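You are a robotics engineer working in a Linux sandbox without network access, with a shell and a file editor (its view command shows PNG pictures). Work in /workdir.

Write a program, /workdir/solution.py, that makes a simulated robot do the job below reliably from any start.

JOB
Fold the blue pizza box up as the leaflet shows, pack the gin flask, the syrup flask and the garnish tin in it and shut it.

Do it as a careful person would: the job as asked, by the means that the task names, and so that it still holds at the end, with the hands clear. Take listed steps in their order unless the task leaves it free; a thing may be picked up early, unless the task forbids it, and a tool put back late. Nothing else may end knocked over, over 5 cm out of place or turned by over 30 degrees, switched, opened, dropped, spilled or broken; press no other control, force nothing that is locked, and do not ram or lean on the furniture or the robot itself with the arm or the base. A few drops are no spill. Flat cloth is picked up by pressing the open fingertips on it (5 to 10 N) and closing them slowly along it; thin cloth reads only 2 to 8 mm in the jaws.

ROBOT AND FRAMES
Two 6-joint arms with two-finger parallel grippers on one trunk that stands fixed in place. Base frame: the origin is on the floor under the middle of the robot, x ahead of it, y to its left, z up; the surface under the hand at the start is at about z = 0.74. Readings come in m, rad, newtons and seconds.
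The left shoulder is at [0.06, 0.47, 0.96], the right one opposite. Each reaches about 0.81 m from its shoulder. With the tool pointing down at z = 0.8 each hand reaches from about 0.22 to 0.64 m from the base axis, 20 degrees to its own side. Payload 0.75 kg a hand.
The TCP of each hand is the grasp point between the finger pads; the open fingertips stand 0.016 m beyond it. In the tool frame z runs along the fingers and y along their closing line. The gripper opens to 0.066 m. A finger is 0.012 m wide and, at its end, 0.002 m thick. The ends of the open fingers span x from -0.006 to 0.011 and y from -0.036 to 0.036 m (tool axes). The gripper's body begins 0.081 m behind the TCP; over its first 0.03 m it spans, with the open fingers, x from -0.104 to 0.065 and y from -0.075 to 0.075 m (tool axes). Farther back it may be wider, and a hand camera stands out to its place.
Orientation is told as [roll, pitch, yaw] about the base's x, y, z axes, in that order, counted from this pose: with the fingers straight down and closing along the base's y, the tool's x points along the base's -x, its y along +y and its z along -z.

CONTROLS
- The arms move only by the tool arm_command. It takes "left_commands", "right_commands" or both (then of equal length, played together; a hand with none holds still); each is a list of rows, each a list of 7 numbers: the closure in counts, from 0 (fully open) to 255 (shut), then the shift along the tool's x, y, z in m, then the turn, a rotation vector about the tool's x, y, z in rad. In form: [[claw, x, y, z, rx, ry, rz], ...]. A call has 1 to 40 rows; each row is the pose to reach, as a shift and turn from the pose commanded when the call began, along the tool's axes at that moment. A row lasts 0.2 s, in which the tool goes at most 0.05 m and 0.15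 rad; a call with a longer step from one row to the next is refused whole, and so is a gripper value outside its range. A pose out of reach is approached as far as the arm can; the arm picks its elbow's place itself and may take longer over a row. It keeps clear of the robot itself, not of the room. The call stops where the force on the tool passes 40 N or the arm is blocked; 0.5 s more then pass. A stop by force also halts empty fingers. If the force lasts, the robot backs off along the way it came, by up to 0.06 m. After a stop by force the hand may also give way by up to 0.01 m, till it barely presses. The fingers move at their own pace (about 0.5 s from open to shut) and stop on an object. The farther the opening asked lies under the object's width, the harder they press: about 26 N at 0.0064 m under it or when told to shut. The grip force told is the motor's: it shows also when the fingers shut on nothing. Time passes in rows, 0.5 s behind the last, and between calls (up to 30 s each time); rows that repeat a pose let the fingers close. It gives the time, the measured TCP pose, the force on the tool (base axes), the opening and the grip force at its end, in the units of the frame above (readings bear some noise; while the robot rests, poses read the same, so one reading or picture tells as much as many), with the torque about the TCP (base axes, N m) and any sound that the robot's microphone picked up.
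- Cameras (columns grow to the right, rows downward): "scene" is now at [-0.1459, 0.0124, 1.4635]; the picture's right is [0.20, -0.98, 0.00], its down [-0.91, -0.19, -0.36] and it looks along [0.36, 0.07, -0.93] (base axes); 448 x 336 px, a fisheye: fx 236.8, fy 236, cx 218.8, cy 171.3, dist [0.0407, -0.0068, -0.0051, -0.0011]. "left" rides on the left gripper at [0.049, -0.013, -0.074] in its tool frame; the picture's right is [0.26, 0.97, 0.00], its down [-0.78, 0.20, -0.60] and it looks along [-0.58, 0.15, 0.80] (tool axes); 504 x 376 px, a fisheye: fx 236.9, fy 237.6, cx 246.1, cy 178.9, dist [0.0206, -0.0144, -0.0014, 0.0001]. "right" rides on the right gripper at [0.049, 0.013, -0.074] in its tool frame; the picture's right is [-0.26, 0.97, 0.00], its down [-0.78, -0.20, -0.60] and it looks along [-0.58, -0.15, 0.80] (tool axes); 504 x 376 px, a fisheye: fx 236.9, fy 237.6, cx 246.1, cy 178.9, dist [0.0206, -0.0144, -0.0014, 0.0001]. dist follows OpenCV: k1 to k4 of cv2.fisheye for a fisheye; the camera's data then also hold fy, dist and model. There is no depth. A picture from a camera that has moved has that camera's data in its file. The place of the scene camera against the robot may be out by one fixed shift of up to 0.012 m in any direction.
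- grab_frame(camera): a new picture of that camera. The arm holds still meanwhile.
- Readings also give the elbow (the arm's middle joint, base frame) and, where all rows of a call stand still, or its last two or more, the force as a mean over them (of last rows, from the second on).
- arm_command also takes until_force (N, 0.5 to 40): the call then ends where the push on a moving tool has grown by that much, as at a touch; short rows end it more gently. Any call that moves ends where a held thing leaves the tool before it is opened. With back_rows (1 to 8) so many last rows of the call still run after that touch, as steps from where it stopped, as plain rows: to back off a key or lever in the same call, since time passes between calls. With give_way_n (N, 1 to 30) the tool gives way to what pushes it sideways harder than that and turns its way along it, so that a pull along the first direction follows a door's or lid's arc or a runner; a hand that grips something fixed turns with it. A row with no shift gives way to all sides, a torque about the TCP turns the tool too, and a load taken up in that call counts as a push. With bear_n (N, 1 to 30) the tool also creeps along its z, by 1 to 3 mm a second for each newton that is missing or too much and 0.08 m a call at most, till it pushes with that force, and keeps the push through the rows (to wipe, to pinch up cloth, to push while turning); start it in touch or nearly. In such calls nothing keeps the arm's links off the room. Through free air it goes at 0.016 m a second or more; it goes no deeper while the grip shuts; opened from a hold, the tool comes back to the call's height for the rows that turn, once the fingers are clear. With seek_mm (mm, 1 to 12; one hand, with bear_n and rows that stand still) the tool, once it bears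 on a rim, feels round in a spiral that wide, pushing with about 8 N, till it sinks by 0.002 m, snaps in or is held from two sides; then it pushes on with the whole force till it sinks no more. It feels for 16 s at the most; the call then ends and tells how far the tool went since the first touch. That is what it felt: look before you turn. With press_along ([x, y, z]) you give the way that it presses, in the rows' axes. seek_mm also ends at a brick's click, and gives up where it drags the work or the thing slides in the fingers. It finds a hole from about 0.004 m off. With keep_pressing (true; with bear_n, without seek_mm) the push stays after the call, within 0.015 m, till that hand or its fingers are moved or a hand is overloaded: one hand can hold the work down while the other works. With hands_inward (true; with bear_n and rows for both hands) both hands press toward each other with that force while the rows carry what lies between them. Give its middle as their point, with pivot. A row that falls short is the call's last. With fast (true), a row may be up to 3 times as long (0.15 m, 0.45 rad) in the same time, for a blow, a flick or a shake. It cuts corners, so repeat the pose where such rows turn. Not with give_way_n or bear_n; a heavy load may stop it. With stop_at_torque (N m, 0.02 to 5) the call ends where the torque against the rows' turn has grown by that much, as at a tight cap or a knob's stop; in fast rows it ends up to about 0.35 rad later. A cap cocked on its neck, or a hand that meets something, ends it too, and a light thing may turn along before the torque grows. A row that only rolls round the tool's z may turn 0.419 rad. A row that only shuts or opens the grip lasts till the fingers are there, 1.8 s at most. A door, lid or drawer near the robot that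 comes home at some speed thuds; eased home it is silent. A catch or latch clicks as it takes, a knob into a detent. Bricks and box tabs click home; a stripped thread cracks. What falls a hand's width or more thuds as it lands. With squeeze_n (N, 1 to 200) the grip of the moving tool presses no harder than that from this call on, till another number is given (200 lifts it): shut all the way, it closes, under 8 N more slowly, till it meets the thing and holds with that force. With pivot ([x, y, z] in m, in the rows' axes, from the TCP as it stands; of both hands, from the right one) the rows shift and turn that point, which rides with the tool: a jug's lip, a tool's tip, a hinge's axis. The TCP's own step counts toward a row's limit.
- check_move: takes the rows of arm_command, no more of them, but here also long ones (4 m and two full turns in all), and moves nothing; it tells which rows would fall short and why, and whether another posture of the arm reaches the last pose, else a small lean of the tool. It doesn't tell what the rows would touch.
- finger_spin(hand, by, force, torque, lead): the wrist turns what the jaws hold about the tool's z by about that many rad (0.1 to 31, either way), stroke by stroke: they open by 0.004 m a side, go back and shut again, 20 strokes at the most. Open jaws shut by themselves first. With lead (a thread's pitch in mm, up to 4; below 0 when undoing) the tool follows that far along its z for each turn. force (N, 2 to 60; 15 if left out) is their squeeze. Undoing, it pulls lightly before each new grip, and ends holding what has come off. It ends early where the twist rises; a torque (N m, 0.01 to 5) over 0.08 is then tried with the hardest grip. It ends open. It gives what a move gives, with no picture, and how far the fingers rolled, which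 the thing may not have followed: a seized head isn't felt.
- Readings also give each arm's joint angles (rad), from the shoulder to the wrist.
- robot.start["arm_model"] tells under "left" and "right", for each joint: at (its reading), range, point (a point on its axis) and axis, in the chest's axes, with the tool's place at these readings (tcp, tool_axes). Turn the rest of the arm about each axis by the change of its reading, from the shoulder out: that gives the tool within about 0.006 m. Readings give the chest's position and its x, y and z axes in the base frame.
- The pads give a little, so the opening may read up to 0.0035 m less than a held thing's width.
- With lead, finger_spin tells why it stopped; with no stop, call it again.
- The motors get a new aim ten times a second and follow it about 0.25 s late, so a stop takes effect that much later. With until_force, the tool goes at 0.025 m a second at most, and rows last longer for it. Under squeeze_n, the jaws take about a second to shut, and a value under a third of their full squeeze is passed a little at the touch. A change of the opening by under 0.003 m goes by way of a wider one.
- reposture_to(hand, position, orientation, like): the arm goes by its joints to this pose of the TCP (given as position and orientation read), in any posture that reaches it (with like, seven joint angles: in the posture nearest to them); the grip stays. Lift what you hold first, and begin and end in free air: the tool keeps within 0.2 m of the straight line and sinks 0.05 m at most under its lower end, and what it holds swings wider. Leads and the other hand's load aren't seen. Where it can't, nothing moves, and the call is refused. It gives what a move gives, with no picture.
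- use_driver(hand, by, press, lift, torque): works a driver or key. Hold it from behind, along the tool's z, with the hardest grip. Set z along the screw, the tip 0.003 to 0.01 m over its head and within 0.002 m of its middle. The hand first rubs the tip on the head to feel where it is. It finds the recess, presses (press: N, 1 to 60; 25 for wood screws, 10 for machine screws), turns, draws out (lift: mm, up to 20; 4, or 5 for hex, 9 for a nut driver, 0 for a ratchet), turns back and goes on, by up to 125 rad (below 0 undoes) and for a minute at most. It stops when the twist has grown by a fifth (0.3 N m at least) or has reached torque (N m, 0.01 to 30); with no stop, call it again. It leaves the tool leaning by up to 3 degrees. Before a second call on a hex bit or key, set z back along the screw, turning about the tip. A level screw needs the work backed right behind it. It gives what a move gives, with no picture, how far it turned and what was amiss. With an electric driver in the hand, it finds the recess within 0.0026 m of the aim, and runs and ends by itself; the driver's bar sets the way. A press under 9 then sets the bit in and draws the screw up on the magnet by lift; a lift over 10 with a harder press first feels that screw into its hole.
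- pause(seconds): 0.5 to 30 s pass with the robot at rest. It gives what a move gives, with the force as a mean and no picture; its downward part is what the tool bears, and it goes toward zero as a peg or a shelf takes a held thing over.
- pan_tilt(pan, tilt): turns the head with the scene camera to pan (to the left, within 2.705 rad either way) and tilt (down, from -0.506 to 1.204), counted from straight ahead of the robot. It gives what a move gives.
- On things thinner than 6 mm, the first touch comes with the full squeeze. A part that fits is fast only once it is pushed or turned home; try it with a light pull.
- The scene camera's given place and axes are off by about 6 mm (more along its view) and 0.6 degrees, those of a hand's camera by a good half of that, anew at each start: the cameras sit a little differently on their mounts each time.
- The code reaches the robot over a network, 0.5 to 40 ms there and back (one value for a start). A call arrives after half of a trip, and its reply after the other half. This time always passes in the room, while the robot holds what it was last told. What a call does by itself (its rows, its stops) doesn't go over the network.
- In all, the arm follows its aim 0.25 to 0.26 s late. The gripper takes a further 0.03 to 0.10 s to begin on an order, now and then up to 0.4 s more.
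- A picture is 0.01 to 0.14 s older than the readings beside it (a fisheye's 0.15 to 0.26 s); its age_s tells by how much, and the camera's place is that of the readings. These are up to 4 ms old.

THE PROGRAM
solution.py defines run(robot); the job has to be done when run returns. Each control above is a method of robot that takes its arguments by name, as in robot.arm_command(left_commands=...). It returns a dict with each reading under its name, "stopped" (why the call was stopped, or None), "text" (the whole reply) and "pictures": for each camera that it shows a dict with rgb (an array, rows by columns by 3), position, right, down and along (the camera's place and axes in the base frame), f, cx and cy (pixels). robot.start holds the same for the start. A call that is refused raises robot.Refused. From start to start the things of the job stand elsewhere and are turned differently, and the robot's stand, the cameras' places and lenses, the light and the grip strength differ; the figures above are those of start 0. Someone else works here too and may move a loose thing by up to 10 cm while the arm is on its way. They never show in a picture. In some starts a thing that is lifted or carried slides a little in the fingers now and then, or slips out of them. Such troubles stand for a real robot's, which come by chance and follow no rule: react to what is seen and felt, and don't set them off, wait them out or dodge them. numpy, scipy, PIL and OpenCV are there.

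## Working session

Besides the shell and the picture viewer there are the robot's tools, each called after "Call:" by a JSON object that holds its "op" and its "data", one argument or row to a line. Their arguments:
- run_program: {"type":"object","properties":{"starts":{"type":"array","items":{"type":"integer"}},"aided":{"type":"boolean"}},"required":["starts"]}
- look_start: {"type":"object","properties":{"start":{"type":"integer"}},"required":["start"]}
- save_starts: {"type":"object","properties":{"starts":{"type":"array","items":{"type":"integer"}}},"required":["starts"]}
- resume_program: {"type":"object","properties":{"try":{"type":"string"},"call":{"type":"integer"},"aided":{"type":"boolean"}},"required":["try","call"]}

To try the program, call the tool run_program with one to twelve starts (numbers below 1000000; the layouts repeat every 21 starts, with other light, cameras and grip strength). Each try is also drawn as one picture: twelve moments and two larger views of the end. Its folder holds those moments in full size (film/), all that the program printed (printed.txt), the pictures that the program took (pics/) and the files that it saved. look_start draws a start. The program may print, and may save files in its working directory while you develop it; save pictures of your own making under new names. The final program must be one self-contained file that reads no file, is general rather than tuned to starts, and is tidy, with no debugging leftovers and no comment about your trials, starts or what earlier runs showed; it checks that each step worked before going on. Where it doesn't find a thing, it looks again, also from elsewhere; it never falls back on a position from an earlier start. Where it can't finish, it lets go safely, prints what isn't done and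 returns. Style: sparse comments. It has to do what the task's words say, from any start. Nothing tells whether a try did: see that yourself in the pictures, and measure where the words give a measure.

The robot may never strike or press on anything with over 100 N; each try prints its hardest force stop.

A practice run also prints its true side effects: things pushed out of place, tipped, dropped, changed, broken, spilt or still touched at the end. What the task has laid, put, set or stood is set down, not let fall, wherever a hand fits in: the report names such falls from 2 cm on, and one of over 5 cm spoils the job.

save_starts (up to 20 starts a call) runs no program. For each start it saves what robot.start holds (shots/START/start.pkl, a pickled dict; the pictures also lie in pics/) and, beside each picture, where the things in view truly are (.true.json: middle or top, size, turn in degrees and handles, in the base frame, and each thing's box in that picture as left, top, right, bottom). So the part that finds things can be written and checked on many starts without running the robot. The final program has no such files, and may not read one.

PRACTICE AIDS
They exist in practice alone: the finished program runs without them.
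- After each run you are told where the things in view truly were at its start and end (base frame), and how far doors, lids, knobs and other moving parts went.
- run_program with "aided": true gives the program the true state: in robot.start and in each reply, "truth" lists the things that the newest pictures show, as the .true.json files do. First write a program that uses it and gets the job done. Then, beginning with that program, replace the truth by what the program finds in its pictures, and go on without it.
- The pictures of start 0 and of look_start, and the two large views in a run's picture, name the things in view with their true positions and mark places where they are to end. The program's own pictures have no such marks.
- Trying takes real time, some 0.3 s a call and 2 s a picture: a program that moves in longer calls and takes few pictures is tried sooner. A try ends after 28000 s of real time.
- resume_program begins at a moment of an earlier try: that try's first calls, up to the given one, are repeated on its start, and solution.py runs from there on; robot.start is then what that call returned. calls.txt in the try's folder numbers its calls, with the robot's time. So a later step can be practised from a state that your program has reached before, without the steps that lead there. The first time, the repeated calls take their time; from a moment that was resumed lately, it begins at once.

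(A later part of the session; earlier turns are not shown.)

View /workdir/v/b.png

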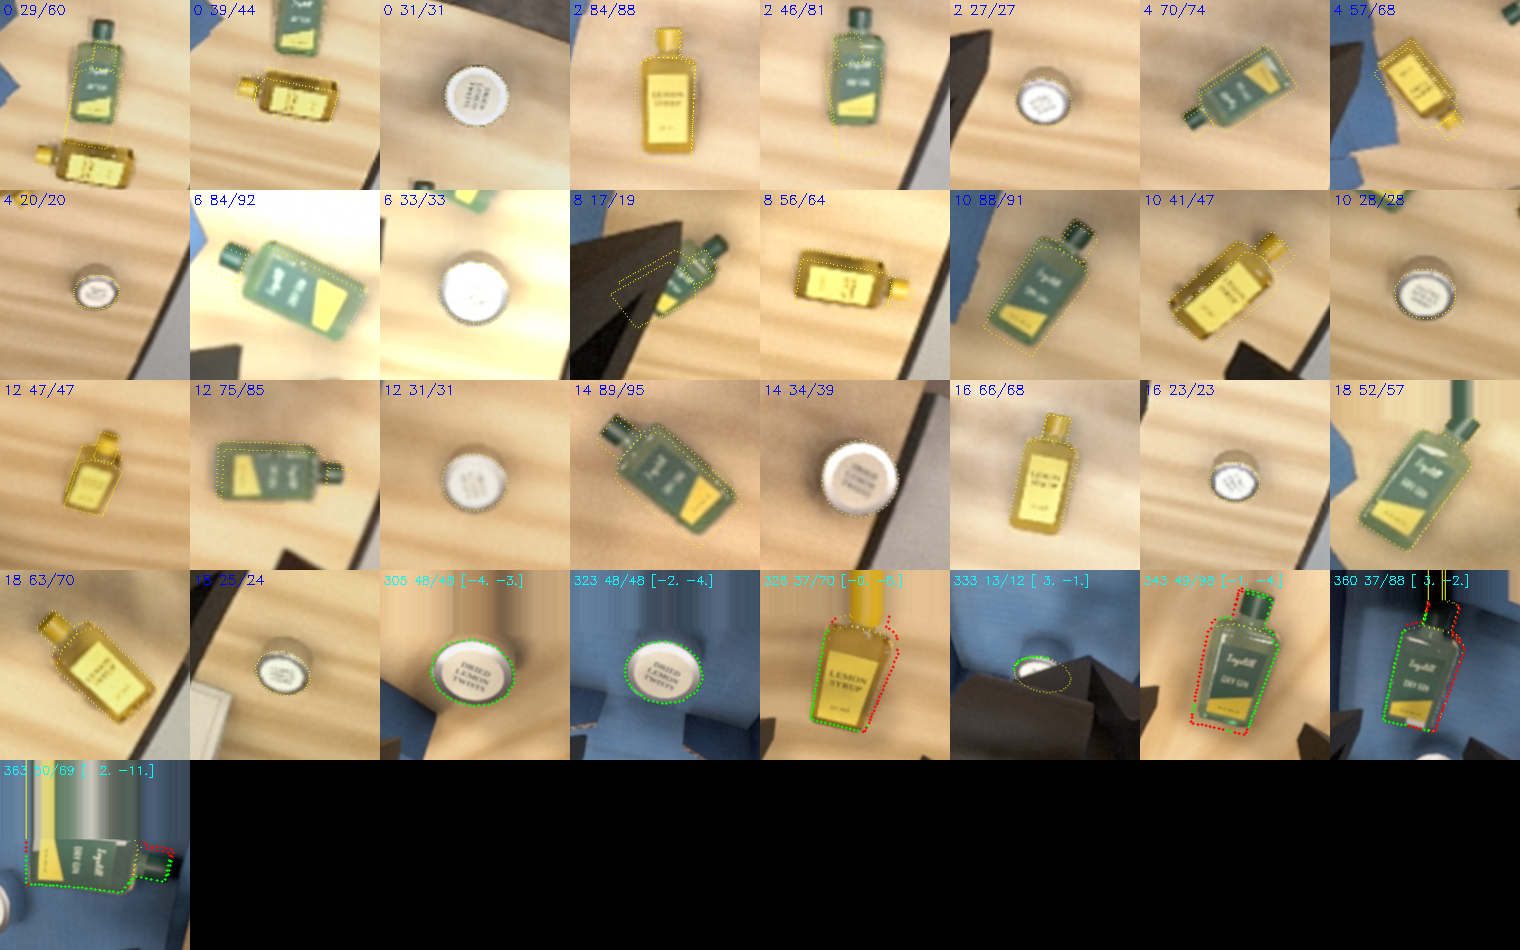

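```bash
cd /workdir && ls -la && cat kin.py cam.py arm.py
```

```text
total 604
drwxr-xr-x  7 agent agent   4096 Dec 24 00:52 .
drwxr-xr-x 22 root  root    4096 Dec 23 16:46 ..
-rw-r--r--  1 agent agent    787 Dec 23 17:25 an1.py
-rw-r--r--  1 agent agent    643 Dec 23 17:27 an2.py
-rw-r--r--  1 agent agent   1223 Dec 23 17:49 an3.py
-rw-r--r--  1 agent agent   1377 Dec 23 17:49 an4.py
-rw-r--r--  1 agent agent   1099 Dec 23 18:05 an5.py
-rw-r--r--  1 agent agent    909 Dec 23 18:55 an6.py
-rw-r--r--  1 agent agent    856 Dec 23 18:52 an7.py
-rw-r--r--  1 agent agent   7258 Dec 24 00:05 arm.py
-rw-r--r--  1 agent agent   1886 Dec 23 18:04 ba.py
-rw-r--r--  1 agent agent   2924 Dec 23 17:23 bot0.py
-rw-r--r--  1 agent agent   1583 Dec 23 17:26 cam.py
-rw-r--r--  1 agent agent   1018 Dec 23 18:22 crop.py
-rw-r--r--  1 agent agent   4683 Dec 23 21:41 dev.py
-rw-r--r--  1 agent agent   1220 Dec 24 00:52 draw.py
-rw-r--r--  1 agent agent   2089 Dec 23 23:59 dry.py
-rw-r--r--  1 agent agent  21465 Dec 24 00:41 e.py
-rw-r--r--  1 agent agent   2597 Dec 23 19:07 e030.py
-rw-r--r--  1 agent agent  21465 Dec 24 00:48 e069.py
-rw-r--r--  1 agent agent   5249 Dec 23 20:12 e_main.py
-rw-r--r--  1 agent agent   9483 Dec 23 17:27 fit5.pkl
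-rw-r--r--  1 agent agent 168071 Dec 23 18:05 fit9.pkl
-rw-r--r--  1 agent agent   1050 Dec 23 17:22 geo0.py
-rw-r--r--  1 agent agent    765 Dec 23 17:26 geo1.py
-rw-r--r--  1 agent agent   2901 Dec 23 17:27 geo2.py
-rw-r--r--  1 agent agent    592 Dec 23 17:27 geo3.py
-rw-r--r--  1 agent agent    334 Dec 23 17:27 half.txt
-rw-r--r--  1 agent agent   2294 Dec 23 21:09 kin.py
-rw-r--r--  1 agent agent    959 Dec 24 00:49 lay.py
-rw-r--r--  1 agent agent    197 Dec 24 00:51 lib.py
-rw-r--r--  1 agent agent   1750 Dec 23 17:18 lib0.py
-rw-r--r--  1 agent agent    532 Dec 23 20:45 mk.py
-rw-r--r--  1 agent agent     60 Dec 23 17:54 mk.sh
-rw-r--r--  1 agent agent   6660 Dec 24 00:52 model.py
-rw-r--r--  1 agent agent   8817 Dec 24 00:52 model_old.py
-rw-r--r--  1 agent agent    157 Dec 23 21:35 o.sh
-rw-r--r--  1 agent agent    699 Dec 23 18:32 ortho.py
-rw-r--r--  1 agent agent    971 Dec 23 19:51 ortho2.py
-rw-r--r--  1 agent agent   1485 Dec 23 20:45 ov.py
drwxr-xr-x  2 agent agent   4096 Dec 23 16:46 pics
-rw-r--r--  1 agent agent    879 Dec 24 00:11 pv.py
drwxr-xr-x 90 agent agent   4096 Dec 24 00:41 runs
-rw-r--r--  1 agent agent  12399 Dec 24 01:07 see.py
-rw-r--r--  1 agent agent    759 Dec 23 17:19 sheet.py
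drwxr-xr-x 22 agent agent   4096 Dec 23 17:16 shots
-rw-r--r--  1 agent agent  55823 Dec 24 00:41 solution.py
drwxr-xr-x  3 agent agent   4096 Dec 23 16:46 start0
-rw-r--r--  1 agent agent    783 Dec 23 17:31 sv.py
-rw-r--r--  1 agent agent   1391 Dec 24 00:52 t.py
-rw-r--r--  1 agent agent   2539 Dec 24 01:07 t2.py
-rw-r--r--  1 agent agent   3425 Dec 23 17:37 tips.py
-rw-r--r--  1 agent agent  59738 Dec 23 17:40 tips2.pkl
-rw-r--r--  1 agent agent   2444 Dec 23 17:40 tips2.py
-rw-r--r--  1 agent agent   1183 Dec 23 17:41 tips3.py
-rw-r--r--  1 agent agent   1495 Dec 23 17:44 tips4.py
-rw-r--r--  1 agent agent    575 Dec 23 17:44 tips5.py
drwxr-xr-x  2 agent agent   4096 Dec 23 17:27 v
-rw-r--r--  1 agent agent   1177 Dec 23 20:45 x.py
import math
import re
import numpy as np
from scipy.spatial.transform import Rotation as Rot

D = math.radians
R0 = np.diag([-1.0, 1.0, -1.0])
SIDE = {'left': -1.0, 'right': 1.0}
L1, L2, L3, A1 = 0.3059, 0.3, 0.1998, 0.1963


def Rx(a):
    c, s = math.cos(a), math.sin(a)
    return np.array([[1, 0, 0], [0, c, -s], [0, s, c]])


def Ry(a):
    c, s = math.cos(a), math.sin(a)
    return np.array([[c, 0, s], [0, 1, 0], [-s, 0, c]])


def Rz(a):
    c, s = math.cos(a), math.sin(a)
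    return np.array([[c, -s, 0], [s, c, 0], [0, 0, 1]])


def rpy2R(o):
    return Rz(o[2]) @ Ry(o[1]) @ Rx(o[0]) @ R0


def logR(R):
    return Rot.from_matrix(R).as_rotvec()


def expR(v):
    return Rot.from_rotvec(v).as_matrix()


def shoulder(h):
    return np.array([0.06, -0.47 * SIDE[h], 0.96])


def fk(h, q, jac=False):
    s = SIDE[h]
    S = shoulder(h)
    Ra = Rz(s * q[0])
    E = S + Ra @ Ry(q[1] + A1) @ [0, 0, L1]
    Rf = Ra @ Ry(q[1] + q[2])
    W = E + Rf[:, 2] * L2
    Rg = Rf @ Rz(s * q[3])
    R = Rg @ Ry(q[4]) @ Rz(s * q[5])
    p = W + R[:, 2] * L3
    if not jac:
        return p, R
    ax = [np.array([0, 0, s]), Ra[:, 1], Ra[:, 1], s * Rf[:, 2], Rg[:, 1], s * R[:, 2]]
    pt = [S, S, E, W, W, W]
    return p, R, np.array([np.r_[np.cross(a, p - o), a] for a, o in zip(ax, pt)]).T


def ik(h, p, R, near=None):
    s = SIDE[h]
    w = p - R[:, 2] * L3 - shoulder(h)
    d = np.linalg.norm(w)
    if d > L1 + L2 - 1e-4:
        return None
    head = math.atan2(w[1], w[0])
    lean = math.atan2(math.hypot(w[0], w[1]), w[2])
    a = math.acos((L1 * L1 + d * d - L2 * L2) / (2 * L1 * d))
    b = math.acos((L2 * L2 + d * d - L1 * L1) / (2 * L2 * d))
    q2 = lean - a - A1
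    q3 = lean + b - q2
    M = (Rz(head) @ Ry(q2 + q3)).T @ R
    q5 = math.acos(np.clip(M[2, 2], -1, 1))
    q4 = math.atan2(M[1, 2], M[0, 2])
    q6 = math.atan2(M[2, 1], -M[2, 0])
    q = np.array([s * head, q2, q3, s * q4, q5, s * q6])
    if near is not None:
        wrap = lambda x: (x + math.pi) % (2 * math.pi) - math.pi
        alt = q * [1, 1, 1, 1, -1, 1] + [0, 0, 0, math.pi, 0, math.pi]
        cands = [near + wrap(c - near) for c in (q, alt)]
        q = min(cands, key=lambda c: np.abs(c - near).sum())
    return q


def q6(r, h):
    return np.delete(np.array(r[h + '_joint angles']), 2)
import cv2


class Cam:
    """A fisheye picture with its pose: R's columns are right, down, along."""

    def __init__(self, d):
        self.rgb = np.asarray(d['rgb'])
        self.p = np.array(d['position'], float)
        u, _, vt = np.linalg.svd(np.array([d['right'], d['down'], d['along']], float).T)
        self.R = u @ vt
        self.f = np.array([d['f'], d.get('fy', d['f'])], float)
        self.c = np.array([d['cx'], d['cy']], float)
        self.k = np.array(d.get('dist', [0, 0, 0, 0]), float)

    def bend(self, t):
        s, k = t * t, self.k
        return t * (1 + s * (k[0] + s * (k[1] + s * (k[2] + s * k[3]))))

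    def pixel(self, X):
        r = np.maximum(np.hypot(X[..., 0], X[..., 1]), 1e-9)
        t = np.minimum(np.arctan2(r, X[..., 2]), 1.35)
        return X[..., :2] * (self.bend(t) / r)[..., None] * self.f + self.c

    def project(self, P):
        return self.pixel((np.asarray(P, float) - self.p) @ self.R)

    def ray(self, uv):
        m = (np.asarray(uv, float) - self.c) / self.f
        r = np.maximum(np.linalg.norm(m, axis=-1), 1e-9)
        t = r.copy()
        for _ in range(6):
            t = np.minimum(t + r - self.bend(t), 1.4)
        return np.concatenate([m * (np.sin(t) / r)[..., None], np.cos(t)[..., None]], -1)

    def on_plane(self, uv, z):
        d = self.ray(uv) @ self.R.T
        return self.p + d * ((z - self.p[2]) / np.minimum(d[..., 2], -1e-3))[..., None]


def sample(img, uv):
    m = uv.astype(np.float32)
    return cv2.remap(img, m[..., 0], m[..., 1], cv2.INTER_LINEAR, borderMode=cv2.BORDER_CONSTANT)
TABLE = 0.74
OPEN = 0.066
FRICTION = np.array([3, 20, 9, 5, 5, 5]) / 1000
SAG = np.array([0, 14, -2, 0, 12, 0]) / 1000
YIELD = np.array([5.5, 3.5, 2.3, 10, 8, 40]) / 1000
LOW = np.array([-3.0, -1.75, 0.25, -3.0, -1.8, -3.0])
HIGH = np.array([3.0, 1.18, 3.0, 3.0, 2.15, 3.0])


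class Failed(Exception):
    pass


def blend(A, B, k):
    return pose(A[:3, 3] + (B[:3, 3] - A[:3, 3]) * k, A[:3, :3] @ expR(logR(A[:3, :3].T @ B[:3, :3]) * k))


def apart(A, B):
    return np.linalg.norm(A[:3, 3] - B[:3, 3]), np.linalg.norm(logR(A[:3, :3].T @ B[:3, :3]))


def claw(opening):
    return int(round(255 * (1 - np.clip(opening / OPEN, 0, 1))))


class Arm:
    """One arm: keeps the commanded pose and leads the joints by their friction and sag."""

    def __init__(self, rig, h):
        self.rig, self.h = rig, h
        self.want = self.read()
        self.sent = self.want.copy()
        self.q = ik(h, self.want[:3, 3], self.want[:3, :3], q6(rig.last, h))
        self.lead = np.zeros(6)
        self.trim = np.zeros(6)
        self.force, self.spot = np.zeros(3), np.array([0.0035, 0, 0.016])
        self.grip = claw(self.opening())
        self.mount = mount_guess(h)

    def read(self):
        r = self.rig.last
        return pose(r[self.h + '_position'], rpy2R(r[self.h + '_orientation']))

    def opening(self):
        return self.rig.last[self.h + '_opening']

    def solve(self, T, near=None):
        q = ik(self.h, T[:3, 3], T[:3, :3], self.q if near is None else near)
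        return q if q is not None and (q > LOW).all() and (q < HIGH).all() else None

    def strain(self, q, force):
        """How far the joints give when the fingertip pushes with this force."""
        _, R, J = fk(self.h, q, True)
        return YIELD * (J.T @ np.r_[force, np.cross(R @ self.spot, force)])

    def command(self):
        return pose(*fk(self.h, self.q + self.lead * FRICTION - SAG + self.trim + self.strain(self.q, self.force)))

    def plan(self, poses, opening, push, step, turn):
        """Commanded poses and claw values along the straight legs through poses."""
        out, last = [], self.sent
        for T, width, F in zip(poses, opening, push):
            start, F0, F = self.want, self.force, self.force if F is None else np.array(F, float)
            d, a = apart(start, T)
            n = max(1, math.ceil(max(d / step, a / turn, np.linalg.norm(F - F0) / 4) - 1e-6))
            self.grip = self.grip if width is None else claw(width)
            for k in range(1, n + 1):
                q = self.solve(blend(start, T, k / n))
                self.lead = np.clip(self.lead + (q - self.q) / 0.003 + self.strain(q, (F - F0) / n) / 0.006, -1, 1)
                self.q, self.force = q, F0 + (F - F0) * k / n
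                C = self.command()
                d, a = apart(last, C)
                m = max(1, math.ceil(max(d / 0.048, a / 0.145)))
                out += [(blend(last, C, j / m), self.grip) for j in range(1, m + 1)]
                last = C
            self.want = T
        return out

    def reaches(self, *poses):
        start, q = self.want, self.q
        for T in poses:
            for k in np.linspace(0, 1, 9)[1:]:
                q = self.solve(blend(start, T, k), q)
                if q is None:
                    return False
            start = T
        return True

    def rows(self, part):
        inv = np.linalg.inv(self.sent)
        self.sent = part[-1][0]
        return [[g, *map(float, (inv @ C)[:3, 3]), *map(float, logR((inv @ C)[:3, :3]))] for C, g in part]

    def move(self, *poses, opening=None, push=(0, 0, 0), step=0.03, turn=0.1, hold=0, **kw):
        if not self.reaches(*poses):
            raise Failed('the %s hand cannot reach %s' % (self.h, np.round(poses[-1][:3, 3], 3)))
        opening, push = (v if isinstance(v, list) else [v] * len(poses) for v in (opening, push))
        plan = self.plan(poses, opening, push, step, turn)
        plan += plan[-1:] * hold
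        while plan:
            part = plan[:40]
            r = self.rig.send(**{self.h + '_commands': self.rows(part)}, **kw)
            if 'out of reach' in r['text']:
                raise Failed('the %s hand was held back' % self.h)
            if r['stopped'] and 'held thing' in r['stopped']:
                self.sent = self.read()
                plan = plan[max(0, int(re.search(r'row (\d+)', r['stopped'])[1]) - 1):]
                plan.insert(0, (blend(self.sent, plan[0][0], 0.5), plan[0][1]))
            elif r['stopped']:
                self.want = self.sent = self.read()
                self.q, self.lead, self.force = self.solve(self.want), np.zeros(6), np.zeros(3)
                break
            else:
                plan = plan[40:]
        return r

    def go(self, T, clear=0.1, opening=None):
        """Up to the height clear over the table, across by the joints, and down to T."""
        def over(P):
            return pose(P[:3, 3] + [0, 0, max(0.0, TABLE + clear - apply(P, [0, 0, 0.016])[2])], P[:3, :3])

        q0, q1 = self.solve(over(self.want)), ik(self.h, over(T)[:3, 3], T[:3, :3])
        if q0 is None or q1 is None:
            raise Failed('the %s hand cannot get to %s' % (self.h, np.round(T[:3, 3], 3)))
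        n = 1 + int(np.abs(q1 - q0).max() / 0.14)
        way = [over(pose(*fk(self.h, q0 + (q1 - q0) * k / n))) for k in range(n + 1)]
        return self.move(*way, T, opening=[None] + [opening] * (n + 1), step=0.04, turn=0.14)

    def jaws(self, opening, hold=1, **kw):
        self.grip = claw(opening)
        return self.rig.send(**{self.h + '_commands': [[self.grip] + [0.0] * 6] * hold}, **kw)

    def rest(self):
        """Drops the lead: the joints' friction keeps the pose and the push."""
        self.lead = np.zeros(6)
        return self.rig.send(**{self.h + '_commands': self.rows([(self.command(), self.grip)])})

    def settle(self, T, tol=0.0015, tries=3):
        """Goes to T in free air and takes out what the readings show is left."""
        self.move(T, step=0.02)
        for _ in range(tries):
            now = self.read()
            d, a = apart(now, T)
            if d < tol and a < 6 * tol:
                break
            q = self.solve(now)
            sent = ik(self.h, self.sent[:3, 3], self.sent[:3, :3], q)
            self.trim = np.clip(sent - q + SAG - self.lead * FRICTION, -0.025, 0.025)
            self.want, self.q = now, q
            self.move(T)

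    def look(self):
        self.rig.pause(0.5)
        cam = Cam(self.rig.frame(self.h))
        C = self.read() @ self.mount
        cam.p, cam.R = C[:3, 3], C[:3, :3]
        return cam


def together(a, poses_a, b, poses_b, step=0.01, pushes=((0, 0, 0), (0, 0, 0))):
    """Moves both arms through their poses, leg by leg in step."""
    if not (a.reaches(*poses_a) and b.reaches(*poses_b)):
        raise Failed('the hands cannot reach the lid')
    plans = [], []
    for leg in zip(poses_a, poses_b):
        parts = [arm.plan([T], [None], [F], step, 0.1) for arm, T, F in zip((a, b), leg, pushes)]
        n = max(map(len, parts))
        for plan, part in zip(plans, parts):
            plan += [part[k * len(part) // n] for k in range(n)]
    return a.rig.send(**{arm.h + '_commands': arm.rows(plan) for arm, plan in zip((a, b), plans)})
```

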